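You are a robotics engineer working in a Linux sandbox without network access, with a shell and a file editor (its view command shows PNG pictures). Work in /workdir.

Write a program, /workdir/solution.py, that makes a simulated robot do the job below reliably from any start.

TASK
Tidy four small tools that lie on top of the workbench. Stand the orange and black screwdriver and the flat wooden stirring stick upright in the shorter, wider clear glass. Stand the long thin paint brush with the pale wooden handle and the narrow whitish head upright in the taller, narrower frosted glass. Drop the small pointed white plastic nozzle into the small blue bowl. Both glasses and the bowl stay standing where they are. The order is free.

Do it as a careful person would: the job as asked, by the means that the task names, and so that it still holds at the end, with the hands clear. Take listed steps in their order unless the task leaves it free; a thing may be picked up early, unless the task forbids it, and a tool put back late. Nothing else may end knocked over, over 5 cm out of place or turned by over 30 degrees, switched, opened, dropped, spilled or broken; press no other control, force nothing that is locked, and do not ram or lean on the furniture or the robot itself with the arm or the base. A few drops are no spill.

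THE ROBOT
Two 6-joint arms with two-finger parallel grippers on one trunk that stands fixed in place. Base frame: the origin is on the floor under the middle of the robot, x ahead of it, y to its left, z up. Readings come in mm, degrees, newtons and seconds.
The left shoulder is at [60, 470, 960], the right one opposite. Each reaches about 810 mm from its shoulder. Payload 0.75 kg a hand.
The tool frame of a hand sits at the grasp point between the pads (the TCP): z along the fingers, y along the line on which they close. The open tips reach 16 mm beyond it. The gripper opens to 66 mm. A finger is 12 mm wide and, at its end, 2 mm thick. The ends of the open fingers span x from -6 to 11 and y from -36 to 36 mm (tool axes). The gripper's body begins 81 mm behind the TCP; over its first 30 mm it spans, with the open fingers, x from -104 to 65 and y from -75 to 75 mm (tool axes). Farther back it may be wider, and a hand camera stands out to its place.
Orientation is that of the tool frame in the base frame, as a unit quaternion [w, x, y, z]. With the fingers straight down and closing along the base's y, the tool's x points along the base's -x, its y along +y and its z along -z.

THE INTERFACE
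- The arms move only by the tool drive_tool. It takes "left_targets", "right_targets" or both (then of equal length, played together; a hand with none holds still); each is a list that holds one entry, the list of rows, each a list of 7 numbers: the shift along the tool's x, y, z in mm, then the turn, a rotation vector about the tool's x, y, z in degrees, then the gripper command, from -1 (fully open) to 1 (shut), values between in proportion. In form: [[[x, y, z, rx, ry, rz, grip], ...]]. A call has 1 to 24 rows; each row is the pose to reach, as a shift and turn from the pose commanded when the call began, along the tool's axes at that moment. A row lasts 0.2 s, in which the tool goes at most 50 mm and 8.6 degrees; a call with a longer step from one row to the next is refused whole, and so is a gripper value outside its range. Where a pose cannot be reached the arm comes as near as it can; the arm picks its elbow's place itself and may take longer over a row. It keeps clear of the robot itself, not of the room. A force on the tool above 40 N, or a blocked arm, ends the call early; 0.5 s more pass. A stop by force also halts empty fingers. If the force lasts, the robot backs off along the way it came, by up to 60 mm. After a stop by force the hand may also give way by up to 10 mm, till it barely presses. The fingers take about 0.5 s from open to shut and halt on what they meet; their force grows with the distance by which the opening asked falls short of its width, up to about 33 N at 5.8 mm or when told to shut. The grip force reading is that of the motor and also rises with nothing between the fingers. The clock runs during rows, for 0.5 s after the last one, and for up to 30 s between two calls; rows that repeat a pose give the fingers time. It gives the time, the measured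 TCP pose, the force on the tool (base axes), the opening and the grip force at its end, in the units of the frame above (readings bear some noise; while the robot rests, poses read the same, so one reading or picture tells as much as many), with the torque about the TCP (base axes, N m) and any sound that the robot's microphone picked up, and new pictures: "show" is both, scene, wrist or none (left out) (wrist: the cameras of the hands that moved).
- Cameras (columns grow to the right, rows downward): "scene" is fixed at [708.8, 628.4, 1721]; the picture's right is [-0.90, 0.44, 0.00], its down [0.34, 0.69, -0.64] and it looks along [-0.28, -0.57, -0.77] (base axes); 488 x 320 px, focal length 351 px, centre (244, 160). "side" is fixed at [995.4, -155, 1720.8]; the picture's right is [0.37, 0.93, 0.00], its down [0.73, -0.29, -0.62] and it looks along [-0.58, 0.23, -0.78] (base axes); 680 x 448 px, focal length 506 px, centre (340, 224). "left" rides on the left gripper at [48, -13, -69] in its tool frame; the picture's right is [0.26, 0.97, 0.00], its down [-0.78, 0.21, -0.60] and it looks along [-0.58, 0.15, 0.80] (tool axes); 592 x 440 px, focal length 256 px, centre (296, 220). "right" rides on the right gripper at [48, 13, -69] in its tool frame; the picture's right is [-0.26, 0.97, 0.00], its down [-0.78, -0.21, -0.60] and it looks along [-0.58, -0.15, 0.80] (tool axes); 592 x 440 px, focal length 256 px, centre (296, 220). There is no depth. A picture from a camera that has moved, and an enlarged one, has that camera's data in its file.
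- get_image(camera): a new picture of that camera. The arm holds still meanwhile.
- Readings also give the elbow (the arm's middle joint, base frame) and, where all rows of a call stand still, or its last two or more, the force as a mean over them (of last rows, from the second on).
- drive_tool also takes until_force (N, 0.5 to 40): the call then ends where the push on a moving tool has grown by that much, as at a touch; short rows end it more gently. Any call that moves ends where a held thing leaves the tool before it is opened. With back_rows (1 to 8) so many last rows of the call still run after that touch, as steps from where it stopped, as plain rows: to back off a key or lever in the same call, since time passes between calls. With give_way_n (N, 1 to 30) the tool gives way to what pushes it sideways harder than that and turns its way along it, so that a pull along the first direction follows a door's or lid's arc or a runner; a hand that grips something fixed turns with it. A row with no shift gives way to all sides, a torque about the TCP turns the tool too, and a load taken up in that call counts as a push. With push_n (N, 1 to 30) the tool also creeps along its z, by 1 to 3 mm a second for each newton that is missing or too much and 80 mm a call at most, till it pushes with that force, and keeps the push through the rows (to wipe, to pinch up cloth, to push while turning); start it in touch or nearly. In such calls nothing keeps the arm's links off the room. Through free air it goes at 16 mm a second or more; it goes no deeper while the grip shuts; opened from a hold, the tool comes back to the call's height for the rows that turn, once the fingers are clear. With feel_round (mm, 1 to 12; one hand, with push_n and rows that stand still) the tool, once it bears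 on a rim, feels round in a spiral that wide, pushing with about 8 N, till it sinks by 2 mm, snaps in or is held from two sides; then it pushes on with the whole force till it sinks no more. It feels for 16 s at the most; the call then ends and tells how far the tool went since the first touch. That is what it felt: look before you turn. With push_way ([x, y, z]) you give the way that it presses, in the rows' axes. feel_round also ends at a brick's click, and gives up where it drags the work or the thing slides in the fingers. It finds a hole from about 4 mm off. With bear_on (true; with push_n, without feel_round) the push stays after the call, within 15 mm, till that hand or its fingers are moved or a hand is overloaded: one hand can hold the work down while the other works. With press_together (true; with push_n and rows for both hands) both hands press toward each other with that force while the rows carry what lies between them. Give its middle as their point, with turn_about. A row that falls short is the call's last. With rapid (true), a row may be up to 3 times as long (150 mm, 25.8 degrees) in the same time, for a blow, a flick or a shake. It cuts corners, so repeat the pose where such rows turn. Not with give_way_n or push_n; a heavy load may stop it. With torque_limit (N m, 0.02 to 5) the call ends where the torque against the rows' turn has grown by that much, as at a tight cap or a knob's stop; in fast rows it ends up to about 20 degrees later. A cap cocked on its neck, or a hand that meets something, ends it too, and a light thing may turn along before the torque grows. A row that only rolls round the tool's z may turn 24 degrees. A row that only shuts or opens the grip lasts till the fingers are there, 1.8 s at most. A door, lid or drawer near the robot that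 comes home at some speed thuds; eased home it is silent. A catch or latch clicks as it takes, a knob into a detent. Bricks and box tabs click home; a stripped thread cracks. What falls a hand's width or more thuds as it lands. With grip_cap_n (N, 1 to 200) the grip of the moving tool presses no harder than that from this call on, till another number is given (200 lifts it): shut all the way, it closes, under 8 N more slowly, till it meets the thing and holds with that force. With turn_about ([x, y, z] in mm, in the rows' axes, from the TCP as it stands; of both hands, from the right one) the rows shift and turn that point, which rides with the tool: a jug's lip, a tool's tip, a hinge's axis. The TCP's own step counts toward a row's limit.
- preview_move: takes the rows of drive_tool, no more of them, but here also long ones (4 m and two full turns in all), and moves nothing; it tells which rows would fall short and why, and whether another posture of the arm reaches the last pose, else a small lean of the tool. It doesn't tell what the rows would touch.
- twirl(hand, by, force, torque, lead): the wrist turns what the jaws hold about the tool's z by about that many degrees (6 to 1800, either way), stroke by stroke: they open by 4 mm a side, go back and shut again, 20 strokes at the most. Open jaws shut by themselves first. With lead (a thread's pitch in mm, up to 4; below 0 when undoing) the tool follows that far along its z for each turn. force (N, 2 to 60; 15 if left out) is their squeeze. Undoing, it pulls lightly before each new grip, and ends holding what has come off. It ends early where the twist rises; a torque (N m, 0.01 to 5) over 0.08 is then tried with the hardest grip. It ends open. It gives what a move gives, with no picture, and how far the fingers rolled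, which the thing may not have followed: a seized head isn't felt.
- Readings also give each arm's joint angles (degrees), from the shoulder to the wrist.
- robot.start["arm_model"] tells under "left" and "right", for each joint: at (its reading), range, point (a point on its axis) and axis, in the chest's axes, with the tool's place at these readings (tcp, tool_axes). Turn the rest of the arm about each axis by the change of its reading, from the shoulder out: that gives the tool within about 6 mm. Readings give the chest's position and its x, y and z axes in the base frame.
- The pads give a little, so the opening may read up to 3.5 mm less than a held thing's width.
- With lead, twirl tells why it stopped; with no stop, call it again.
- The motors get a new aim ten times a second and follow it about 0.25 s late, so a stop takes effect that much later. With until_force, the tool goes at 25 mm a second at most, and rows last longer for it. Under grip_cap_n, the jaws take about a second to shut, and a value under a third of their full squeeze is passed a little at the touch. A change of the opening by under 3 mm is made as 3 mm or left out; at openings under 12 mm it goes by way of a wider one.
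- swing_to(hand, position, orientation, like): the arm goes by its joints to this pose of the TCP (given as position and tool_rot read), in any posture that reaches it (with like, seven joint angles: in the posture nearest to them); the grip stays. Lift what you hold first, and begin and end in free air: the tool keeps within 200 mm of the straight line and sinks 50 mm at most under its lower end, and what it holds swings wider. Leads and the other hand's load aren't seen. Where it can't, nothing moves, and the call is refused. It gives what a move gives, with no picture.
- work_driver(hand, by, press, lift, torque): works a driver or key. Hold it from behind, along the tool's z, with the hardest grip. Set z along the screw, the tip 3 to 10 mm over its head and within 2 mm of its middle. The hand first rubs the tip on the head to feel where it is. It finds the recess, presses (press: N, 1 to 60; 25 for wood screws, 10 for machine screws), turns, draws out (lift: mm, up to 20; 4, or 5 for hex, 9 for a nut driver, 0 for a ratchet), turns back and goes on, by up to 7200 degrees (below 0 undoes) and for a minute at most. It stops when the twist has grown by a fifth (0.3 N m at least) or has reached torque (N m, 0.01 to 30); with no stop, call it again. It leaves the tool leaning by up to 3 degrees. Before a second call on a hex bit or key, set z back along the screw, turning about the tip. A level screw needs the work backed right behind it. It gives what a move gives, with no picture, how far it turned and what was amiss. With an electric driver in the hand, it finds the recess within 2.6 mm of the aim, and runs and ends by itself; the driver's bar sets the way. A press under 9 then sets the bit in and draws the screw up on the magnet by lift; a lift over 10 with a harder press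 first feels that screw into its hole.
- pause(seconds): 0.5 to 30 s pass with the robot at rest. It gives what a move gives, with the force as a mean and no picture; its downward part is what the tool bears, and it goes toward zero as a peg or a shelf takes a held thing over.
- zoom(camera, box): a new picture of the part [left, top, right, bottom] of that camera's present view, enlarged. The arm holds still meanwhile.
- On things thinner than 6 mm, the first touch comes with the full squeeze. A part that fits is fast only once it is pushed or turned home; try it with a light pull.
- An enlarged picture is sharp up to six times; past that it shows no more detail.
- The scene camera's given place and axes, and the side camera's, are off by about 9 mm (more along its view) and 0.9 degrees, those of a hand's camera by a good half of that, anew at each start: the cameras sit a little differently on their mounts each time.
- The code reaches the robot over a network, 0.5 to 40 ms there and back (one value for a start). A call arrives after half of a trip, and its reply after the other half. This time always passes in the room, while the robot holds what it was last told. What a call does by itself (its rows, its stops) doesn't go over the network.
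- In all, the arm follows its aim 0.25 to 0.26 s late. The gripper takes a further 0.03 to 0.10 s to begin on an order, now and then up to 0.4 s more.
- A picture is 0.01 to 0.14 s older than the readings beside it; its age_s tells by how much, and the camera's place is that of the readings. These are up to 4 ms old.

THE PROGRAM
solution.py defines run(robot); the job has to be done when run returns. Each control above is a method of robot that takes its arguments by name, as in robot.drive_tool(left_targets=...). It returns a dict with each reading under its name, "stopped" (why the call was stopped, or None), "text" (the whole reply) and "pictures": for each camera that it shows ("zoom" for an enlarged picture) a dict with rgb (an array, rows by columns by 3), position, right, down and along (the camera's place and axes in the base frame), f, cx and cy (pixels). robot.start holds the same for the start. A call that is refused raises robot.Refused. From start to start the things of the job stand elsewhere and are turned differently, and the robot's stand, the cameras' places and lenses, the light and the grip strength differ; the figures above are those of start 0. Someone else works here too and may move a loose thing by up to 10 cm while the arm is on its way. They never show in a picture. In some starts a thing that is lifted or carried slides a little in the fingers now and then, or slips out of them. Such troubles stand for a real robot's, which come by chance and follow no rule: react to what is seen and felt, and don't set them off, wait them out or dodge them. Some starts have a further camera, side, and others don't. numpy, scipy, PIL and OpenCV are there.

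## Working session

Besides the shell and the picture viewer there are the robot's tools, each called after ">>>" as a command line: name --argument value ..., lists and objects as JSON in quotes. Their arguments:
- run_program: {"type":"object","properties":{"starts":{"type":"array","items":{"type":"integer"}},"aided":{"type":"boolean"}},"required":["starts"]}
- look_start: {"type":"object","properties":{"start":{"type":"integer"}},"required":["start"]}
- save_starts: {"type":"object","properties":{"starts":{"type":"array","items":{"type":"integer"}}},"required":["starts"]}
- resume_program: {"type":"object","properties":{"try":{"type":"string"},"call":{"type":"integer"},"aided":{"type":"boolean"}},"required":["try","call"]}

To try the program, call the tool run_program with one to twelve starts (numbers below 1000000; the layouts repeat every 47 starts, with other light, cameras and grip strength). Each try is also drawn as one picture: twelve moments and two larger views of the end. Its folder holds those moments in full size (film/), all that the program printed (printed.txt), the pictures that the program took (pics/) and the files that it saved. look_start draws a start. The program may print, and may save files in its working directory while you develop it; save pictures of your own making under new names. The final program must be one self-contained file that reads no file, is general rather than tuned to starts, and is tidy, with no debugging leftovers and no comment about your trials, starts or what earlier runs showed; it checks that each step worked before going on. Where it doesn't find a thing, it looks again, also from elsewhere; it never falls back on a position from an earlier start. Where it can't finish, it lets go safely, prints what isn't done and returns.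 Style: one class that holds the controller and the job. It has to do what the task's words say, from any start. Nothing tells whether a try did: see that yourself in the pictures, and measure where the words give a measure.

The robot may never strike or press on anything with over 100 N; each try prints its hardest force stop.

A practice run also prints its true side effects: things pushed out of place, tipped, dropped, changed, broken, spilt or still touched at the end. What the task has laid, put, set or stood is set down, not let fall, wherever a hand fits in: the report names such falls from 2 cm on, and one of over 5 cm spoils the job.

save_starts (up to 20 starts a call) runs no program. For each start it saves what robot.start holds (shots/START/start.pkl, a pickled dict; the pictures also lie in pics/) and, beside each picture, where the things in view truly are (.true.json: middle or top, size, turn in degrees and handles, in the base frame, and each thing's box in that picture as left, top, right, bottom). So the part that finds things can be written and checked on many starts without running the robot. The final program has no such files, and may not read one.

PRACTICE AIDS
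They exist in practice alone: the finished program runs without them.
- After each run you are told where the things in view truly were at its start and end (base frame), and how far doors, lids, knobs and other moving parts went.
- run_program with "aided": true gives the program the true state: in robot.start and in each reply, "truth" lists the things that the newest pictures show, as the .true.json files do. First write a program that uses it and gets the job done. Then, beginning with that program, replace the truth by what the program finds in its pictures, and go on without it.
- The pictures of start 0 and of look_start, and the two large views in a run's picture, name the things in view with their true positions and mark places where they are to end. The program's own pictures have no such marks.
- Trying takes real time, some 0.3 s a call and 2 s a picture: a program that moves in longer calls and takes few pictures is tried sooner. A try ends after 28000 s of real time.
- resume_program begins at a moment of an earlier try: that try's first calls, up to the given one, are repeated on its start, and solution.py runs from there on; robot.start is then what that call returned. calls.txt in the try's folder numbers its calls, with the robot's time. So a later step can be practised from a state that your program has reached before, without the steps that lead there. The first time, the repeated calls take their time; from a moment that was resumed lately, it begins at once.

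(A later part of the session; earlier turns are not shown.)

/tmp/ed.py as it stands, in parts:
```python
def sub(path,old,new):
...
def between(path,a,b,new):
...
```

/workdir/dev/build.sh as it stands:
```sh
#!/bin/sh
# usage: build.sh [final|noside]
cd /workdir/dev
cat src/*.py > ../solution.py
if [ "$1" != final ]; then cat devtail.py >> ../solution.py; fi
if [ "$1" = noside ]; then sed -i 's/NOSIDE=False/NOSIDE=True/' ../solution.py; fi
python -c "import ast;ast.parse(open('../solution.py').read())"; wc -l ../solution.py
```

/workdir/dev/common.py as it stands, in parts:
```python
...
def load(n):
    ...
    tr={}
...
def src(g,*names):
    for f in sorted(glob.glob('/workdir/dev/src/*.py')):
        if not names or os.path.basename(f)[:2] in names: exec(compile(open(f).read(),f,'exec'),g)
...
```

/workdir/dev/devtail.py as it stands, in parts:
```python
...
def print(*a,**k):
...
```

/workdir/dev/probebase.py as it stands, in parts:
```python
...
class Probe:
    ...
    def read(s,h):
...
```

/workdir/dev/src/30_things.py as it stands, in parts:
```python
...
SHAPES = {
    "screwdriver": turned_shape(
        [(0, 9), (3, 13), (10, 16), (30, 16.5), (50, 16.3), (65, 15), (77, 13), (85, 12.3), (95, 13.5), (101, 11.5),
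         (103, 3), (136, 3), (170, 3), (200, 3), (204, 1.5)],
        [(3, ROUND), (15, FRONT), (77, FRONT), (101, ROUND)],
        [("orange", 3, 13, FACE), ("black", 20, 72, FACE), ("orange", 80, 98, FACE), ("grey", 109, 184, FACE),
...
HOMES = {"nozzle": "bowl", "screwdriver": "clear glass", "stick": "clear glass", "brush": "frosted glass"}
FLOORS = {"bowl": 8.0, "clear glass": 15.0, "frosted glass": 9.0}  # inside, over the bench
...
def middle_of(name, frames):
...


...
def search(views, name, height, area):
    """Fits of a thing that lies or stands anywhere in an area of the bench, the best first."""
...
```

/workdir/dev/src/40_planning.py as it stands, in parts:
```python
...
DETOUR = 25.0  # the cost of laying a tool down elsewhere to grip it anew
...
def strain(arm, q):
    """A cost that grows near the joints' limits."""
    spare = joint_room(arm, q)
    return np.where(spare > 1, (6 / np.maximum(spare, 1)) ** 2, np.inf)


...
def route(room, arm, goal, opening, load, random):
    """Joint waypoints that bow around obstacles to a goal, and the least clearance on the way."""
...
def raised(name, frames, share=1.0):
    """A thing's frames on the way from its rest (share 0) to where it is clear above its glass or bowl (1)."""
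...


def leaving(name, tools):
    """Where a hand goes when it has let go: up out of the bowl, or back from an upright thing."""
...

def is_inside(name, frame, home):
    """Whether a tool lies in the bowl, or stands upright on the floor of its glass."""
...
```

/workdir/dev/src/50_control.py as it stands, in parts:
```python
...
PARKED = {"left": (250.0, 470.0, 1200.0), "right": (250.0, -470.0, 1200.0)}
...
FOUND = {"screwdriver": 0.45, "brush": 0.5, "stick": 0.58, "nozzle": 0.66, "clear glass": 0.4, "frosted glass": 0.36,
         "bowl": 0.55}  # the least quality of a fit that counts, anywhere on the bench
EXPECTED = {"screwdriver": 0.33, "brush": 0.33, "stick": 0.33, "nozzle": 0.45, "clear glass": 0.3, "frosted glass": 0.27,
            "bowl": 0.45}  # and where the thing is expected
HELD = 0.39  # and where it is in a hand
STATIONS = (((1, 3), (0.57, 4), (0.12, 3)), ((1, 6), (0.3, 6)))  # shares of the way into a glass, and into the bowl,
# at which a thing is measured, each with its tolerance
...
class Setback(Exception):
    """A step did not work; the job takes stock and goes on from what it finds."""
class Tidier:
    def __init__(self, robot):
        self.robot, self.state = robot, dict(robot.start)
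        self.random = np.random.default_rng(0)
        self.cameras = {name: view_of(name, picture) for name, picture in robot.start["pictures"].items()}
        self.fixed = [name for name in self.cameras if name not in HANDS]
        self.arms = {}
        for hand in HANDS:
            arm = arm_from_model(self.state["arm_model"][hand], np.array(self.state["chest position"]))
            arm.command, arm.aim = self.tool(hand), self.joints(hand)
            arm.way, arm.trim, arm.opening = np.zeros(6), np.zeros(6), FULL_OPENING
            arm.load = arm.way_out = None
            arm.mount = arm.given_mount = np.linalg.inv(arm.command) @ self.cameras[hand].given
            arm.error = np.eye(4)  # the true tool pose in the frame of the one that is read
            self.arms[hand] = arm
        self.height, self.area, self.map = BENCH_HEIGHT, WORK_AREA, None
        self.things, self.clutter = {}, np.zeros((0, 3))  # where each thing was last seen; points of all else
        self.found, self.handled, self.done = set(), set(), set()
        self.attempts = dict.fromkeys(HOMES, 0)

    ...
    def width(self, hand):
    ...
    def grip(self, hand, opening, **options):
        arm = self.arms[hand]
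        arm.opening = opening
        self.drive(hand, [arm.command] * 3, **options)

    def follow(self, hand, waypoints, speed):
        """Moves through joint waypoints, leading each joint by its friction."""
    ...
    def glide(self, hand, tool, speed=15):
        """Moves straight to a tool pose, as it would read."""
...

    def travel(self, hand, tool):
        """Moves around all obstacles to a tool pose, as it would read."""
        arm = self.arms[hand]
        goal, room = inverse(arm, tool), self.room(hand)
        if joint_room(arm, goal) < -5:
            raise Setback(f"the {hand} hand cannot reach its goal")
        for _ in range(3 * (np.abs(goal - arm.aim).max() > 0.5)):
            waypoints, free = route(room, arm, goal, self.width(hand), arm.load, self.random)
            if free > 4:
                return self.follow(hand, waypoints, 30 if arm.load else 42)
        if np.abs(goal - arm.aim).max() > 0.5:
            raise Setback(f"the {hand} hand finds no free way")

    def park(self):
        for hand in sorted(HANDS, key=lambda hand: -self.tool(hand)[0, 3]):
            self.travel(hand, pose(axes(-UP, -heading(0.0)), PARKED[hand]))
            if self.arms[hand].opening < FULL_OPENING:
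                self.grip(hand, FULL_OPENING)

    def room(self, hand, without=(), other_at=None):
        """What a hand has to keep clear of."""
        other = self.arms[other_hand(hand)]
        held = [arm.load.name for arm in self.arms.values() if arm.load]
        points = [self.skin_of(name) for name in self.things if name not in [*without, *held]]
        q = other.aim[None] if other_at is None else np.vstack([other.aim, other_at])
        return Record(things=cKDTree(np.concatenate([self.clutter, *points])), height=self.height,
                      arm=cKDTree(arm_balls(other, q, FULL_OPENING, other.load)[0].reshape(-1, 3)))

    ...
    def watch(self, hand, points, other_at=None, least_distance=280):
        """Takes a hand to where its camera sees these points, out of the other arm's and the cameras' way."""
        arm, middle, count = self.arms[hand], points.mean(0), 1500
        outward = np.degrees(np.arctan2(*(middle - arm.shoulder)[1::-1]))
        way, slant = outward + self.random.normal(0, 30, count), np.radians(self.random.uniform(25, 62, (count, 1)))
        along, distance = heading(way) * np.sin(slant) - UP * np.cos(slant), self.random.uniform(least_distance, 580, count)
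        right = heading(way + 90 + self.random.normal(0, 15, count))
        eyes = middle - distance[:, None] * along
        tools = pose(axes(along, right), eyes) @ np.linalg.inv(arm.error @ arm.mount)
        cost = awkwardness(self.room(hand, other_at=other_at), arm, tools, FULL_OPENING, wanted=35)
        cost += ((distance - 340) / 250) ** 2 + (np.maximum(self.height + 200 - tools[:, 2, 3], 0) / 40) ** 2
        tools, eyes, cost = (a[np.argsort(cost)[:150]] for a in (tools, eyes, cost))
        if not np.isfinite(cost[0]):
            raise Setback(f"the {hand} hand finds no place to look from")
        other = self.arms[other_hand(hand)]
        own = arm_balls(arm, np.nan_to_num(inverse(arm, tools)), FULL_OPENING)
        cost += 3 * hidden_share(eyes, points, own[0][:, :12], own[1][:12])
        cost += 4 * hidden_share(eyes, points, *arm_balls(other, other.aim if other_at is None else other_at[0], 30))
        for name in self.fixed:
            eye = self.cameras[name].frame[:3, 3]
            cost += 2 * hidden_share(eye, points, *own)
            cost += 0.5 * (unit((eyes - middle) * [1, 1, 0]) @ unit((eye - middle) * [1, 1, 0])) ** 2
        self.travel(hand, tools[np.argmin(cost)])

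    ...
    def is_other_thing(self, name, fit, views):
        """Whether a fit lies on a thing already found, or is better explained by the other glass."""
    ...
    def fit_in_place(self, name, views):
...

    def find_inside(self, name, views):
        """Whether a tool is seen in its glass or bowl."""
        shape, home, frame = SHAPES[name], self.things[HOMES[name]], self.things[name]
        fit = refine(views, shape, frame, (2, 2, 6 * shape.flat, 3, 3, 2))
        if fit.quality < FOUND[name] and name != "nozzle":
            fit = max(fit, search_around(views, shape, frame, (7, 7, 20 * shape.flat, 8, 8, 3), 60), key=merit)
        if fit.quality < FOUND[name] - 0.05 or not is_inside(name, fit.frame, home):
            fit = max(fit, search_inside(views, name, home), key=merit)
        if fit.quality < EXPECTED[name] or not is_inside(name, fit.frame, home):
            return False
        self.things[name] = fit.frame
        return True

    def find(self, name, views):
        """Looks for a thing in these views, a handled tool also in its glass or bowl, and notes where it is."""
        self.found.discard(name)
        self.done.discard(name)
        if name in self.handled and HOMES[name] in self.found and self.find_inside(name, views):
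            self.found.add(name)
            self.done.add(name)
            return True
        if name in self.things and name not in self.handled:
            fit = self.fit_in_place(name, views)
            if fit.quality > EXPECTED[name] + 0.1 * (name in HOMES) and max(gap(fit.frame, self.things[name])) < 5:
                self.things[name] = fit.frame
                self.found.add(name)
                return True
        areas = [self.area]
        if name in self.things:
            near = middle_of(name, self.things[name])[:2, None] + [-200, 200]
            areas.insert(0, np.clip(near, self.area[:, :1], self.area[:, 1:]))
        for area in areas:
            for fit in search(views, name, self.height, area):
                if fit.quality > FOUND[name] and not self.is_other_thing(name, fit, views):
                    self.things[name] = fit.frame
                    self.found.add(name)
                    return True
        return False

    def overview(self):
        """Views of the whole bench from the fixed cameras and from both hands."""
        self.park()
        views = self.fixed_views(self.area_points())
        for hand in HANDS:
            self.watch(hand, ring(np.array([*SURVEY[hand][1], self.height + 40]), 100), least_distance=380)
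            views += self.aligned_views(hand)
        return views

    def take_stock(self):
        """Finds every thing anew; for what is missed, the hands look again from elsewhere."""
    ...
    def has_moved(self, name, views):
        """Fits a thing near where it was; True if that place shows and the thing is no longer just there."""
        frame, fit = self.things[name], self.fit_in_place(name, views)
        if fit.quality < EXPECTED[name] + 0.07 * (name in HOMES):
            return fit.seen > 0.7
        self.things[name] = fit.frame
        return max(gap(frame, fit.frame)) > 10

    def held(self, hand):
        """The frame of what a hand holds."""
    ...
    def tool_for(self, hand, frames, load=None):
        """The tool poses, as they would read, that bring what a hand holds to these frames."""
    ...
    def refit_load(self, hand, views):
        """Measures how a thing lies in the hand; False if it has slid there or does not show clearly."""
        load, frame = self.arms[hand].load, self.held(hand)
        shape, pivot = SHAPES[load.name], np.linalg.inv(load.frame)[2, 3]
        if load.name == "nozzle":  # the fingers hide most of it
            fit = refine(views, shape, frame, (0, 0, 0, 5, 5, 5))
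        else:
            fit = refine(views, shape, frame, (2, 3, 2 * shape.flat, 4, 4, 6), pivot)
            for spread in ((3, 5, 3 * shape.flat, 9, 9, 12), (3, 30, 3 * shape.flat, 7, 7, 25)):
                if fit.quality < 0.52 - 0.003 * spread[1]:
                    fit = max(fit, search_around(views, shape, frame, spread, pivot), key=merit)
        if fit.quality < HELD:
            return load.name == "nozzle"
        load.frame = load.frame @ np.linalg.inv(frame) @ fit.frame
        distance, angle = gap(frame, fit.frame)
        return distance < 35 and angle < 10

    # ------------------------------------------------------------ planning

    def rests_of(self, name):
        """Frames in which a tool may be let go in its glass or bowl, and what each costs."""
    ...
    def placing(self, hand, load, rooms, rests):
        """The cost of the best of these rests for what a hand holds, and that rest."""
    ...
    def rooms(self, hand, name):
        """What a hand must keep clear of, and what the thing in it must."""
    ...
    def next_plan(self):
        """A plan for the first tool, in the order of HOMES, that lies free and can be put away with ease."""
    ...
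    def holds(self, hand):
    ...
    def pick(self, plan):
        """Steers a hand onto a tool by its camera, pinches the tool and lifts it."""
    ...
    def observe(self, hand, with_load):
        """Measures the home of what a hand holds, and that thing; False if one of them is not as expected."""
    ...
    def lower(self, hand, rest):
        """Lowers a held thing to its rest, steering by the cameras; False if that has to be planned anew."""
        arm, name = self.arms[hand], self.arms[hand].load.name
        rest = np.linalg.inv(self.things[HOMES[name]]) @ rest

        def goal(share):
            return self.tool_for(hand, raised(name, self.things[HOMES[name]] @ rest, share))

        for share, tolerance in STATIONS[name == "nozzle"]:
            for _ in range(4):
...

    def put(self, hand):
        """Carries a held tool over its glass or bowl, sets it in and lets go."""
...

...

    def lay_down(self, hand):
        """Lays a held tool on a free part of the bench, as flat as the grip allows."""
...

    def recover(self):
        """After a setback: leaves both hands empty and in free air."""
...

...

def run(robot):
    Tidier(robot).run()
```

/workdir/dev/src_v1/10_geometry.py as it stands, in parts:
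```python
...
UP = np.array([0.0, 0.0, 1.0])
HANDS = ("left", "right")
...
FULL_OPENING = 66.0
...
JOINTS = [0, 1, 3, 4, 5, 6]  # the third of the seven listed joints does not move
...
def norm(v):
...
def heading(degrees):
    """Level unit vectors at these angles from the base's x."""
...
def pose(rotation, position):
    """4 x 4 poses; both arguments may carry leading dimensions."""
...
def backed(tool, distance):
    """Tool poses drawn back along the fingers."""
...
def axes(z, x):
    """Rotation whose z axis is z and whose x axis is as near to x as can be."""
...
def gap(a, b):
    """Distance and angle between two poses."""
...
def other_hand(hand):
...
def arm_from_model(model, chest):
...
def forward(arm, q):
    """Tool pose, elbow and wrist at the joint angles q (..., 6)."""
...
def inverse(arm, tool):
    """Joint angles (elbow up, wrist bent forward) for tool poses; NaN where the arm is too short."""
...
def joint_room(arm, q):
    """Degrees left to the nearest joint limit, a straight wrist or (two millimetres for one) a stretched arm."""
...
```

```bash
cd /workdir; cat > dev/t_force.py <<'E'
import numpy as np,glob
rows=[]
for f in sorted(glob.glob('/workdir/runs/*/force.txt')):
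    for l in open(f):
        p=l.split(); rows.append((f.split('/')[-2],int(p[0]),p[1],*map(float,p[2:])))
F=np.array([r[10:13] for r in rows]); Q=np.array([r[3:10] for r in rows]); n=np.linalg.norm(F,axis=1)
print(len(rows))
for lo,hi in ((-10,20),(20,30),(30,35),(35,40),(40,45),(45,50),(50,60),(60,70),(70,90),(90,180)):
    m=(Q[:,3]>=lo)&(Q[:,3]<hi)
    if m.any(): print('elbow',lo,hi,m.sum(),np.percentile(n[m],[50,90,100]).round(0))
for i in np.argsort(-n)[:25]: print(rows[i][:3],Q[i],F[i],round(n[i]),rows[i][13])
E
python dev/t_force.py
```

```text
2135
elbow 20 30 5 [11. 28. 29.]
elbow 30 35 10 [31. 33. 33.]
elbow 35 40 49 [27. 35. 38.]
elbow 40 45 58 [27. 33. 39.]
elbow 45 50 131 [23. 30. 35.]
elbow 50 60 316 [16. 27. 33.]
elbow 60 70 272 [16. 24. 29.]
elbow 70 90 948 [12. 19. 24.]
elbow 90 180 346 [ 7. 16. 20.]
('013_start9', 559, 'right') [ 34.5  47.9   0.   42.7 -19.9  29.7  22.2] [31.7 23.3  1.1] 39 0.0
('013_start2', 83, 'right') [ 24.6  47.4   0.   39.6  20.8  46.7 154.9] [34.9 15.2  3. ] 38 0.0
('013_start9', 558, 'right') [ 34.2  48.5   0.   42.3 -18.3  30.   20.2] [30.6 22.7  2.2] 38 0.0
('013_start6', 230, 'right') [  52.5   34.4    0.    36.7  -22.2   45.6 -160.5] [19.6 28.6 13.4] 37 0.0
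('013_start2', 82, 'right') [ 24.5  48.2   0.   38.3  20.7  47.5 155.1] [33.5 14.   3.6] 36 0.0
('013_start6', 240, 'right') [  51.2   32.1    0.    40.8  -17.5   41.  -162.9] [19.4 27.5 13.5] 36 0.0
('013_start9', 57, 'right') [35.1 48.3  0.  35.4 -8.7 42.8 11.3] [-28.4 -20.   -6.7] 35 1.0
('013_start6', 232, 'right') [  52.5   34.     0.    36.1  -22.5   45.7 -160.2] [19.2 25.8 14.4] 35 0.0
('013_start6', 207, 'right') [ 48.   47.2   0.   46.  -20.8  65.5  48. ] [22.9 26.4  1.5] 35 0.0
('013_start11', 60, 'right') [ 28.6  46.4   0.   41.3 -22.3  41.7  48.2] [29.9 17.6  4.4] 35 0.0
('012_start4', 26, 'right') [38.1 44.2  0.  37.1 -7.1 82.2 23.6] [-26.  -20.1 -10.4] 34 0.0
('013_start6', 216, 'right') [ 46.9  52.7   0.   41.5 -20.8  63.2  47.6] [23.1 25.3  2.5] 34 0.0
('013_start9', 372, 'right') [ 25.7  40.8   0.   49.1  26.7  76.5 -59.2] [30.6 14.3  4.9] 34 0.0
('013_start11', 74, 'right') [ 28.7  47.8   0.   38.1 -21.1  43.9  46.5] [-29.4 -15.7  -6.5] 34 0.0
('013_start6', 206, 'right') [ 48.   47.6   0.   44.9 -20.3  65.2  47.8] [22.1 25.6  1.7] 34 0.0
('013_start9', 53, 'right') [34.7 50.2  0.  33.3 -9.3 42.4  9.1] [-27.5 -18.3  -5.1] 33 0.0
('012_start21', 121, 'left') [ 49.2  43.8   0.   41.  -24.2  98.2  42.4] [-20.5  24.6  -8.3] 33 0.0
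('012_start5', 256, 'right') [ 54.5  18.5   0.   35.8   0.  102.1 -22.6] [-13.7 -20.5 -22. ] 33 0.0
('013_start6', 44, 'right') [ 35.9  44.1   0.   35.8   2.1 100.9 -11.5] [-25.  -18.9 -10.4] 33 0.0
('013_start0', 108, 'left') [  39.7   41.4    0.    41.3   14.1   96.  -155.5] [-25.   19.3  -9.5] 33 0.0
('012_start4', 151, 'right') [49.2 41.6  0.  58.2 -7.8 75.6 50.3] [-20.9 -23.5   9.8] 33 0.0
('013_start0', 236, 'right') [  49.    41.     0.    34.6  -40.3   43.  -136.2] [-19.8 -23.9 -10. ] 33 0.0
('013_start9', 410, 'right') [  71.3   23.3    0.    49.6  -39.3   50.5 -136.5] [10.2 28.  13.1] 33 0.0
('013_start0', 254, 'right') [  49.8   40.6    0.    30.9  -41.1   45.1 -137.3] [-18.  -24.3 -11.6] 32 0.0
('012_start21', 107, 'left') [ 49.6  42.5   0.   41.6 -24.6  97.5  43.4] [-19.5  24.4  -8.3] 32 0.0
```

```bash
cd /workdir/dev; cat common.py | head -30; cat >> t_force.py <<'E'
import sys,pickle
sys.path.insert(0,'/workdir/dev')
ns={}
exec(open('/workdir/dev/src/10_geometry.py').read(),ns); globals().update(ns)
st=pickle.load(open('/workdir/shots/0/start.pkl','rb'))
arms={h:arm_from_model(st['arm_model'][h],np.array(st['chest position'])) for h in HANDS}
print(arms['left'])
out=[]
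for r,q,f in zip(rows,Q,F):
    a=arms[r[2]]; q=q[JOINTS]; T,e,w=forward(a,q)
    ax=np.cross(UP,heading(a.sign*q[0]))
    res=[]
    for p in (w,T[:3,3]):
        res+= [np.cross(p-a.shoulder,f)@UP/1e3,np.cross(p-a.shoulder,f)@ax/1e3,np.cross(p-e,f)@ax/1e3]
    out.append(res+[norm((w-a.shoulder)[:2]),norm(w-a.shoulder),q[2],norm(f),norm((T[:3,3]-a.shoulder)[:2]),norm(T[:3,3]-a.shoulder),q[1],q[4]])
out=np.array(out); np.save('/tmp/force.npy',out)
import matplotlib; matplotlib.use('Agg'); import matplotlib.pyplot as plt
fig,ax=plt.subplots(2,4,figsize=(16,8))
for i in range(6): ax[i//3,i%3].plot(out[:,6],out[:,i],'.',ms=2)
ax[0,3].plot(out[:,7],out[:,9],'.',ms=2); ax[1,3].plot(out[:,11],out[:,9],'.',ms=2)
plt.tight_layout(); plt.savefig('/tmp/force.png',dpi=70)
E
python t_force.py | tail -12
```

```text
import pickle, json, glob, os, numpy as np, cv2
def load(n):
    s=pickle.load(open(f'/workdir/shots/{n}/start.pkl','rb'))
    tr={}
    for f in glob.glob(f'/workdir/shots/{n}/pics/*.true.json'):
        for t in json.load(open(f))['things']: tr[t['name']]=t
    return s,tr
def sheet(ims,cols,path,scale=1):
    h=max(i.shape[0] for i in ims); w=max(i.shape[1] for i in ims)
    rows=(len(ims)+cols-1)//cols
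    S=np.zeros((rows*h,cols*w,3),np.uint8)
    for k,i in enumerate(ims):
        if i.ndim==2: i=np.dstack([i]*3)
        S[k//cols*h:k//cols*h+i.shape[0],k%cols*w:k%cols*w+i.shape[1]]=i
    if scale!=1: S=cv2.resize(S,None,fx=scale,fy=scale,interpolation=cv2.INTER_CUBIC if scale>1 else cv2.INTER_AREA)
    cv2.imwrite(path,S[...,::-1])
np.set_printoptions(precision=1,suppress=True,linewidth=220)
def src(g,*names):
    for f in sorted(glob.glob('/workdir/dev/src/*.py')):
        if not names or os.path.basename(f)[:2] in names: exec(compile(open(f).read(),f,'exec'),g)
def survey(n): return pickle.load(open(f'/workdir/runs/009_start{n}/survey.pkl','rb'))
TN={'screwdriver':'cross screwdriver','brush':'sash brush','stick':'stirring stick','nozzle':'cartridge nozzle','clear glass':'drinking glass','frosted glass':'frosted glass','bowl':'small bowl'}
def true_frames(truth,g):
    T={t['name']:t for t in truth}; out={}
    for k,n in TN.items():
        if n not in T: continue
        t=T[n]; c=np.array(t['centre']); L=g['SHAPES'][k].length; h=g['heading'](np.array(float(t['yaw']))); UP=g['UP']
        if k=='screwdriver': z=g['unit'](h-.047*UP); c=c+[0,0,-3.5]
        elif k=='brush':
            e=np.radians(90-t['tilt']); z=g['heading'](np.array(t['yaw']-90.))*np.cos(e)+UP*np.sin(e)
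('013_start0', 108, 'left') [  39.7   41.4    0.    41.3   14.1   96.  -155.5] [-25.   19.3  -9.5] 33 0.0
('012_start4', 151, 'right') [49.2 41.6  0.  58.2 -7.8 75.6 50.3] [-20.9 -23.5   9.8] 33 0.0
('013_start0', 236, 'right') [  49.    41.     0.    34.6  -40.3   43.  -136.2] [-19.8 -23.9 -10. ] 33 0.0
('013_start9', 410, 'right') [  71.3   23.3    0.    49.6  -39.3   50.5 -136.5] [10.2 28.  13.1] 33 0.0
('013_start0', 254, 'right') [  49.8   40.6    0.    30.9  -41.1   45.1 -137.3] [-18.  -24.3 -11.6] 32 0.0
('012_start21', 107, 'left') [ 49.6  42.5   0.   41.6 -24.6  97.5  43.4] [-19.5  24.4  -8.3] 32 0.0
namespace(shoulder=array([ 59.9, 470.1, 959.9]), upper=np.float64(305.87190129202787), fore=np.float64(299.9881497659532), hand=np.float64(199.8110607549041), rise=np.float64(78.78298064463448), sign=np.float64(-1.0), range=array([[-175.,  175.],
       [-104.,   70.],
       [   2.,  178.],
       [-175.,  175.],
       [-105.,  126.],
       [-175.,  175.]]))Traceback (most recent call last):
  File "/workdir/dev/t_force.py", line 28, in <module>
    import matplotlib; matplotlib.use('Agg'); import matplotlib.pyplot as plt
    ^^^^^^^^^^^^^^^^^
ModuleNotFoundError: No module named 'matplotlib'
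```

```bash
cd /workdir/dev; cat > /tmp/f2.py <<'E'
import numpy as np
o=np.load('/tmp/force.npy'); np.set_printoptions(precision=1,suppress=True,linewidth=200)
print('torques at wrist-applied / tcp-applied: yaw, shoulder, elbow  (2%,98%)')
for lo in range(150,620,50):
    m=(o[:,6]>=lo)&(o[:,6]<lo+50)
    if m.sum()>3: print(lo,m.sum(),*[np.percentile(o[m,i],[2,98]) for i in range(6)])
print('by wrist reach')
for lo in list(range(300,540,40))+list(range(540,610,10)):
    m=(o[:,7]>=lo)&(o[:,7]<lo+(40 if lo<540 else 10))
    if m.sum()>3: print(lo,m.sum(),np.percentile(o[m,9],[50,90,100]),o[m,8].mean().round())
print('by tcp reach')
for lo in range(500,800,25):
    m=(o[:,11]>=lo)&(o[:,11]<lo+25)
    if m.sum()>3: print(lo,m.sum(),np.percentile(o[m,9],[50,90,100]),o[m,8].mean().round())
E
python /tmp/f2.py
```

```text
torques at wrist-applied / tcp-applied: yaw, shoulder, elbow  (2%,98%)
150 378 [-0.4  0.4] [-0.2  2.9] [-2.   2.8] [-0.4  0.4] [-0.5  2.3] [-4.1  2.6]
200 25 [-0.5  0.5] [-1.8  3.2] [-2.4  2.6] [-0.6  0.4] [-2.1  2.2] [-4.4  2. ]
250 46 [-1.1  0.6] [-3.2  3.1] [-2.8  2.2] [-1.4  0.7] [-3.7  2.9] [-4.2  4.5]
300 86 [-0.6  0.6] [-2.5  3.5] [-2.5  2.8] [-1.5  1.9] [-3.  4.] [-4.6  5.5]
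350 186 [-0.6  0.8] [-2.6  3.9] [-2.3  2.6] [-2.2  2. ] [-2.9  3.9] [-4.4  5.8]
400 429 [-0.8  0.9] [-3.2  4.3] [-3.   2.7] [-3.2  3.4] [-4.2  4.1] [-5.4  6.5]
450 404 [-0.9  1. ] [-4.1  4.7] [-3.4  2.7] [-4.3  3.8] [-5.1  5.5] [-5.8  6.1]
500 465 [-1.3  1. ] [-7.6  5.1] [-4.6  2.7] [-3.4  3.2] [-8.6  5.6] [-7.4  7.2]
550 116 [-2.9  1.8] [-7.4  5.7] [-4.8  2.4] [-4.1  3.1] [-10.    7.7] [-9.8  6.4]
by wrist reach
300 4 [ 9.7 12.3 12.4] 127.0
340 22 [12.4 13.2 15.4] 118.0
380 74 [ 7.2 12.3 19.1] 109.0
420 195 [ 7.4 16.  20.5] 97.0
460 731 [10.5 16.9 23. ] 87.0
500 401 [14.7 21.3 26.2] 73.0
540 115 [17.6 25.2 28.6] 63.0
550 173 [15.3 26.3 32.9] 58.0
560 141 [18.  26.7 31.8] 53.0
570 160 [23.1 30.3 35. ] 48.0
580 86 [26.4 33.  39.4] 41.0
590 32 [28.9 34.4 37.2] 34.0
by tcp reach
500 117 [15.5 23.2 27.2] 77.0
525 148 [15.7 25.8 33.1] 67.0
550 140 [15.9 25.4 32.9] 68.0
575 152 [15.8 26.  34.1] 66.0
600 173 [12.9 23.9 34.5] 67.0
625 144 [16.6 28.2 35. ] 64.0
650 81 [10.1 28.6 34.4] 58.0
675 40 [10.1 30.6 32.6] 56.0
700 102 [17.9 31.5 38.2] 55.0
725 87 [21.6 31.9 39.4] 44.0
750 6 [23.6 26.5 26.7] 41.0
```

```bash
cd /workdir; awk '/PICK stick/{p=1} p' runs/013_start0/dev.log | grep -v "align\|find\|has_moved" | cut -c1-170 | sed -n 10,36p; echo; grep "^\[\(10[4-9]\|11[0-7]\) " runs/013_start9/dev.log | cut -c1-170; echo; cat runs/013_*/dev.log | grep -c "align .* False"; cat runs/013_*/dev.log | grep -c "align .* True"; grep -c "align .* False" runs/013_*/dev.log
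```

```text
[199 t206 c51]   travel left [ 391.1  169.2 1130.7] q [40.6  3.2 75.5  3.9 78.7  4.1] free 65
[205 t216 c52]   travel right [ 569.5   13.2 1189.7] q [  50.3   36.5   41.5  -48.2   34.  -129.3] free 19
[208 t218 c52]   settle right 2 [ 1.4 -0.7 -6.6] [ 0.2 -0.7  0.4] 0.2 F [-16.3 -22.7  -9.1] trim [ 0.2  0.8 -0.6 -0.5  0.4  0. ]
[215 t218 c54]   load True 22 icie q 0.53 d [-3. -2. -1.] [-1.  1.  1.] foot [-25.  12. 139.] err [ 1.  1. -3.] w22.7
[216 t221 c54]   settle right 0 [ 0.7 -0.2  0.2] [ 0.7 -0.2  0.2] 0.3 F [-18.9 -23.1 -11.7] trim [ 0.2  0.8 -0.6 -0.5  0.4  0. ]
[223 t221 c57]   load True 23 icie q 0.50 0.51 d [2. 2. 4.] [ 1. -0.  1.] foot [-24. -15. 141.] err [-0.  1.  1.] w22.7
[224 t225 c57]   settle right 0 [0.1 1.5 0.2] [0.1 1.5 0.2] 0.2 F [4.1 4.7 7.9] trim [ 0.2  0.8 -0.6 -0.5  0.4  0. ]
[231 t225 c58]   load True 24 icie q 0.51 d [ 0. -1. -1.] [0. 0. 0.] foot [-25.  -8. 136.] err [ 0. -0.  2.] w22.7
[235 t230 c58]   settle right 3 [-3.3  1.8 12.6] [-1.6 -2.6  8.8] 0.6 F [-12.5 -16.2   7. ] trim [-0.1  2.3  0.4  0.4  1.  -0.8]
[235 t230 c58] >>> the stick meets something on its way down
[237 t234 c58]   travel left [ 466.   214.2 1106.3] q [ 27.4   9.2  73.   12.   75.8 -34.8] free 62
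[243 t241 c59]   travel right [ 577.6    0.8 1185.7] q [  49.5   38.5   36.1  -42.9   40.7 -134.3] free 19
[246 t243 c59]   settle right 2 [  6.5   3.7 -28.7] [0.7 0.1 1.1] 0.3 F [19.6 23.4  8.6] trim [ 0.  -0.5  1.5 -0.9 -0.6  0.6]
[253 t243 c60]   load True 25 icie q 0.51 d [-6. -2.  3.] [-1.  2.  1.] foot [-21.  -4. 140.] err [ 0.  1. -2.] w23.0
[255 t246 c60]   settle right 1 [-0.1 -1.5  3.1] [ 0.1 -0.6 -0.1] 0.3 F [-18.2 -23.8 -11.5] trim [ 0.1  0.2  0.8 -0.7 -0.   0.3]
[262 t246 c61]   load True 26 icie q 0.52 d [ 1. -0.  0.] [ 0. -0.  1.] foot [-26.  -9. 137.] err [-0.  0. -1.] w23.0
[263 t250 c61]   settle right 0 [-1.6  0.3  0.4] [-1.6  0.3  0.4] 0.4 F [19.3 25.1  5.2] trim [ 0.1  0.2  0.8 -0.7 -0.   0.3]
[270 t250 c62]   load True 27 icie q 0.58 d [-1.  0.  0.] [ 0.  0. -1.] foot [-23.  -4.  85.] err [ 0. -0.  0.] w23.0
[271 t252 c62]   settle right 0 [-1.5  0.1  0.6] [-1.5  0.1  0.6] 0.3 F [2.  3.  7.1] trim [ 0.1  0.2  0.8 -0.7 -0.   0.3]
[278 t252 c63]   load True 28 icie q 0.52 d [ 0.  1. -0.] [ 0. -0.  0.] foot [-17.  -4.  29.] err [-0. -0. -0.] w23.0
[279 t255 c63]   settle right 0 [-1.1 -0.3  1. ] [-1.1 -0.3  1. ] 0.5 F [2.5 2.4 4.5] trim [ 0.1  0.2  0.8 -0.7 -0.   0.3]
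[280 t256 c63]   grip right 48 -> 47.9 0.0 tcp [ 579.1   13.1 1067.3]
[283 t265 c63]   travel right [ 250. -470. 1200.] q [ -0.  -25.2  86.7   0.  118.5  -0. ] free 65
[284 t267 c63]   grip right 66.0 -> 65.8 0.2 tcp [ 249.  -490.7 1202.1]
[285 t270 c63]   travel left [ 250.  470. 1200.] q [  0.  -25.1  86.7   0.  118.5   0. ] free 65
[299 t273 c64]   travel left [ 341.2  157.1 1115. ] q [ 53.9   2.7  78.2 -12.5  84.7  68.7] free 65
[301 t276 c64]   travel right [ 384.2 -259.1 1082.2] q [ 35.7  -8.5  98.1  -5.6  69.4 -25.2] free 65

[104 t134 c44]   load True 7 eci q 0.60 d [1. 1. 2.] [1. 0. 0.] foot [-177.    7.  119.] err [2. 5. 1.] w15.1
[104 t134 c44] PUT
[105 t134 c45]   align right True err [ 0.3  1.  -2.8] [-2.6  4.1 -2.9]
[107 t134 c45]   has_moved frosted glass False  q0.50/s1.6 [-0.3 -1.   0. ] 2
[109 t142 c45]   travel left [ 602.   296.9 1169.2] q [  31.3   14.9   70.8  -53.9   55.7 -113.9] free 41
[112 t144 c45]   settle left 2 [-0.4 -3.4  5.1] [-0.9  0.1 -1. ] 0.3 F [-13.9   9.7  -8.5] trim [ 0.1  0.8 -0.6 -0.7  0.2  0.2]
[113 t144 c45]   align left True err [-0.8  2.2  2.1] [ 8.3  4.5 -4.3]
[114 t144 c46]   align right True err [ 0.3  0.8 -2.8] [-1.6  4.1 -3.4]
[117 t144 c46]   has_moved frosted glass False  q0.51/s1.6 [-0.2 -0.   0.1] 2
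[117 t144 c47]   load True 8 eci q 0.45 0.45 d [-2. -1. -2.] [-1.  1.  0.] foot [  3.   3. 154.] err [1. 1. 1.] w15.1

14
609
runs/013_start0/dev.log:0
runs/013_start10/dev.log:0
runs/013_start11/dev.log:2
runs/013_start12/dev.log:0
runs/013_start2/dev.log:4
runs/013_start3/dev.log:0
runs/013_start6/dev.log:0
runs/013_start7/dev.log:4
runs/013_start8/dev.log:2
runs/013_start9/dev.log:2
```

View /workdir/runs/013_start0/film.png

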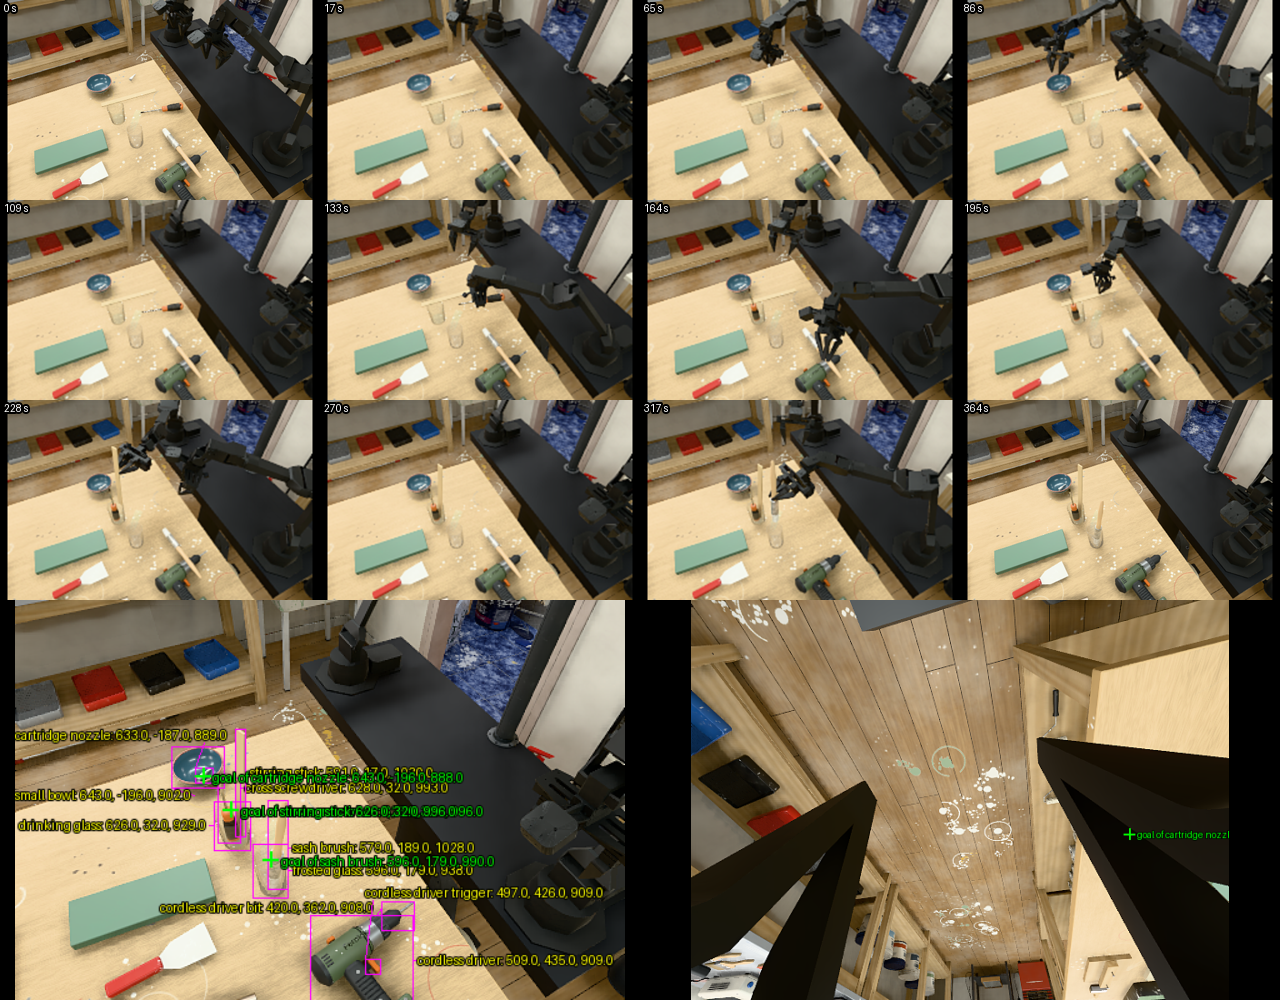

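```bash
cd /workdir/dev; cat ed.py; cp -r src src_v2; cat > /tmp/e.py <<'E'
import sys; sys.path.insert(0,'/workdir/dev')
from ed import *
sub(P,'''    """A cost that grows near the joints' limits."""
    spare = joint_room(arm, q)
    return np.where(spare > 1, (6 / np.maximum(spare, 1)) ** 2, np.inf)''',
'''    """A cost that grows near the joints' limits and with a straight elbow, whose friction reads as a large force."""
    spare = joint_room(arm, q)
    return np.where(spare > 1, (6 / np.maximum(spare, 1)) ** 2 + (np.maximum(56 - q[..., 2], 0) / 10) ** 2, np.inf)''')
between(K,'    def travel(self','    def room(self','''    def travel(self, hand, tool):
        """Moves around all obstacles to a tool pose, as it would read."""
        arm = self.arms[hand]
        goal, room = inverse(arm, tool), self.room(hand)
        if joint_room(arm, goal) < -5:
            raise Setback(f"the {hand} hand cannot reach its goal")
        if np.abs(goal - arm.aim).max() < 0.5:
            return
        for _ in range(3):
            waypoints, free = route(room, arm, goal, self.width(hand), arm.load, self.random)
            if free > 4:
                arm.trim = np.zeros(6)
                return self.follow(hand, waypoints, 30 if arm.load else 42)
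        raise Setback(f"the {hand} hand finds no free way")

    def park(self):
        for hand in sorted(HANDS, key=lambda hand: -self.tool(hand)[0, 3]):
            self.travel(hand, pose(axes(-UP, -heading(0.0)), PARKED[hand]))
            if self.arms[hand].opening < FULL_OPENING:
                self.grip(hand, FULL_OPENING)

''')
sub(K,'points.mean(0), 1500','points.mean(0), 5000')
sub(K,'''        along, distance = heading(way) * np.sin(slant) - UP * np.cos(slant), self.random.uniform(least_distance, 580, count)
''','''        along = heading(way) * np.sin(slant) - UP * np.cos(slant)
        distance = self.random.uniform(least_distance, 700, count)
''')
sub(K,'''        frame, fit = self.things[name], self.fit_in_place(name, views)
        if fit.quality < EXPECTED[name] + 0.07 * (name in HOMES):
            return fit.seen > 0.7
''','''        frame, fit = self.things[name], self.fit_in_place(name, views)
        if name in FLOORS and 0.2 < fit.quality < EXPECTED[name] and gap(frame, fit.frame)[0] < 2:
            return False
        if fit.quality < EXPECTED[name] + 0.07 * (name in HOMES):
            return fit.seen > 0.7
''')
sub(K,'''        if fit.quality < HELD:
            return load.name == "nozzle"
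        load.frame = load.frame @ np.linalg.inv(frame) @ fit.frame
        distance, angle = gap(frame, fit.frame)
''','''        distance, angle = gap(frame, fit.frame)
        if fit.quality < HELD:
            return load.name == "nozzle" or (fit.quality > 0.28 and distance < 5 and angle < 2)
        load.frame = load.frame @ np.linalg.inv(frame) @ fit.frame
''')
between(K,'    def find(self','    def overview(self','''    def find_on_bench(self, name, views):
        """Whether a thing is seen where it was, or else near there, or else anywhere on the bench."""
        if name in self.things and name not in self.handled:
            fit = self.fit_in_place(name, views)
            if fit.quality > EXPECTED[name] + 0.1 * (name in HOMES) and max(gap(fit.frame, self.things[name])) < 5:
                self.things[name] = fit.frame
                return True
        areas = [self.area]
        if name in self.things:
            near = middle_of(name, self.things[name])[:2, None] + [-200, 200]
            areas.insert(0, np.clip(near, self.area[:, :1], self.area[:, 1:]))
        for area in areas:
            for fit in search(views, name, self.height, area):
                if fit.quality > FOUND[name] and not self.is_other_thing(name, fit, views):
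                    self.things[name] = fit.frame
                    return True
        return False

    def find(self, name, views):
        """Looks for a thing in these views, first where it was left, and notes where it is."""
        self.found.discard(name)
        self.done.discard(name)
        may_be_inside = name in self.handled and HOMES[name] in self.found
        left_inside = may_be_inside and is_inside(name, self.things[name], self.things[HOMES[name]])
        if left_inside and self.find_inside(name, views, EXPECTED[name]):
            self.done.add(name)
        elif not self.find_on_bench(name, views):
            if left_inside or not may_be_inside or not self.find_inside(name, views, FOUND[name] - 0.1):
                return False
            self.done.add(name)
        self.found.add(name)
        return True

''')
sub(K,'def find_inside(self, name, views):','def find_inside(self, name, views, least_quality):')
sub(K,'if fit.quality < EXPECTED[name] or not is_inside','if fit.quality < least_quality or not is_inside')
between(K,'    def put(self','    def lay_down(self','''    def bring_over(self, hand, rest):
        """Carries a held tool over its rest, with the other hand watching; False if its home has been moved."""
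        arm, name = self.arms[hand], self.arms[hand].load.name
        above, tool = self.tool_for(hand, np.array([raised(name, rest), rest]))
        postures = inverse(arm, np.array([above, tool, leaving(name, tool)]))
        sights = self.things[HOMES[name]][:3, 3] + np.outer([0.2, 0.7, 1.2, 1.7], UP * SHAPES[HOMES[name]].length)
        with suppress(Setback):
            self.watch(other_hand(hand), sights, postures)
        if not self.observe(hand, False):
            return False
        self.travel(hand, above)
        return True

    def put(self, hand):
        """Sets a held tool into its glass or bowl and lets go."""
        arm, name = self.arms[hand], self.arms[hand].load.name
        for _ in range(6):
            self.back_out(hand)
            cost, rest = self.placing(hand, arm.load, self.rooms(hand, name), self.rests_of(name))
            if cost > 2 * DETOUR:
                break
            try:
                if self.bring_over(hand, rest) and self.lower(hand, rest):
                    return self.let_go(hand, leaving(name, forward(arm, arm.aim)[0]))
            except Setback as setback:
                if not self.holds(hand):
                    raise
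                print(setback)
        raise Setback(f"the {hand} hand finds no way to put the {name} away")

    def let_go(self, hand, way_out):
        arm = self.arms[hand]
        if self.holds(hand):
            self.things[arm.load.name] = self.held(hand)
        opening, arm.load, arm.way_out = arm.load.opening, None, way_out
        self.grip(hand, opening, grip_cap_n=200)
        self.back_out(hand)

    def back_out(self, hand):
        """Returns a hand from among the things to free air."""
        arm = self.arms[hand]
        way_out, arm.way_out, arm.trim = arm.way_out, None, np.clip(arm.trim, -1, 1)
        for _ in range(0 if way_out is None else 3):
            with suppress(Setback):
                return self.glide(hand, way_out)

''')
between(K,'    def recover(self','def run(robot)','''    def free_hands(self):
        """Leaves both hands empty and in free air, whatever a setback has interrupted."""
        for hand, arm in self.arms.items():
            if self.holds(hand):
                self.back_out(hand)
                self.lay_down(hand)
            elif arm.load:
                self.let_go(hand, backed(self.tool(hand), 60))
            elif arm.way_out is not None:
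                self.grip(hand, max(arm.opening, self.width(hand) + 15, 40), grip_cap_n=200)
                self.back_out(hand)

    def run(self):
        idle = 0
        for _ in range(ROUNDS):
            try:
                self.free_hands()
                self.take_stock()
                plan = self.next_plan()
                idle = 0 if plan else idle + 1
                if len(self.done) == len(HOMES) or idle > 2:
                    break
                if plan:
                    self.pick(plan)
                    self.put(plan.hand)
            except (Setback, self.robot.Refused) as setback:
                print(setback)
        with suppress(Setback, self.robot.Refused):
            self.free_hands()
            self.park()
        for name in HOMES:
            print(f"the {name} is in the {HOMES[name]}" if name in self.done else f"not done: the {name}")


''')
sub(K,'''        arm.opening = opening
        self.drive''','''        arm.opening = min(opening, FULL_OPENING)
        self.drive''')
between(K,'STATIONS = ','STOCK = ','''GLASS_STATIONS = ((1, 3), (0.57, 4), (0.12, 3))  # shares of the way down still to go at which a thing is measured,
BOWL_STATIONS = ((1, 6), (0.3, 6))  # each with its tolerance
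ROUNDS = 20  # of taking stock and putting one tool away
''')
sub(K,'STATIONS[name == "nozzle"]','BOWL_STATIONS if name == "nozzle" else GLASS_STATIONS')
E
python /tmp/e.py && ./build.sh noside; cat t_plan.py
```

```text
def sub(path,old,new):
    s=open(path).read(); assert s.count(old)==1,(path,s.count(old),old); open(path,'w').write(s.replace(old,new,1))
def between(path,a,b,new):
    s=open(path).read(); i=s.index(a); j=s.index(b,i) if b else len(s); open(path,'w').write(s[:i]+new+s[j:])
G,C,T,P,K=['/workdir/dev/src/'+n for n in ('10_geometry.py','20_cameras.py','30_things.py','40_planning.py','50_control.py')]
D='/workdir/dev/devtail.py'
1709 ../solution.py
import sys,time
from common import *
src(globals())
class R:
    def __init__(s,st): s.start=st
for n in eval(sys.argv[1]):
    st,tr=load(n); T=Tidier(R(st))
    T.things=true_frames(tr.values(),globals()); T.found=set(T.things); out=''
    if len(T.things)<7: print(n,'missing',set(TN)-set(T.things)); continue
    if 1<=n<=12:
        G=reg(n); v=G['fixed']+G['hand']; T.area=bench_area(v,G['H']); T.things=pickle.load(open('/tmp/truthfit.pkl','rb'))[n]; T.height=G['H']
        T.clutter=clutter(v,G['H'],T.area,np.concatenate([T.skin_of(k) for k in T.things])); out=str(T.area[:,0])
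    for h in HANDS: T.arms[h].aim=inverse(T.arms[h],pose(axes(-UP,-heading(0.0)),PARKED[h]))
    t=time.time()
    while True:
        p=T.next_plan()
        if not p: break
        L=Record(name=p.name,frame=np.linalg.inv(p.grip),opening=p.opening); c,rest=T.placing(p.hand,L,T.rooms(p.hand,p.name),T.rests_of(p.name))
        out+=f' | {p.name[:5]} {p.hand[0]} {p.cost:4.1f}/{c:4.1f} @{p.grip[2,3]:3.0f} s{np.degrees(np.arcsin(-p.grip[2,2])):3.0f} r{np.degrees(np.arctan2(p.grip[1,2],-p.grip[0,2])):3.0f}'
        T.things[p.name]=rest; T.done.add(p.name)
    print(n,out,'MISSING '+str(set(HOMES)-T.done) if len(T.done)<4 else '','%.0fs'%(time.time()-t),flush=True)
```

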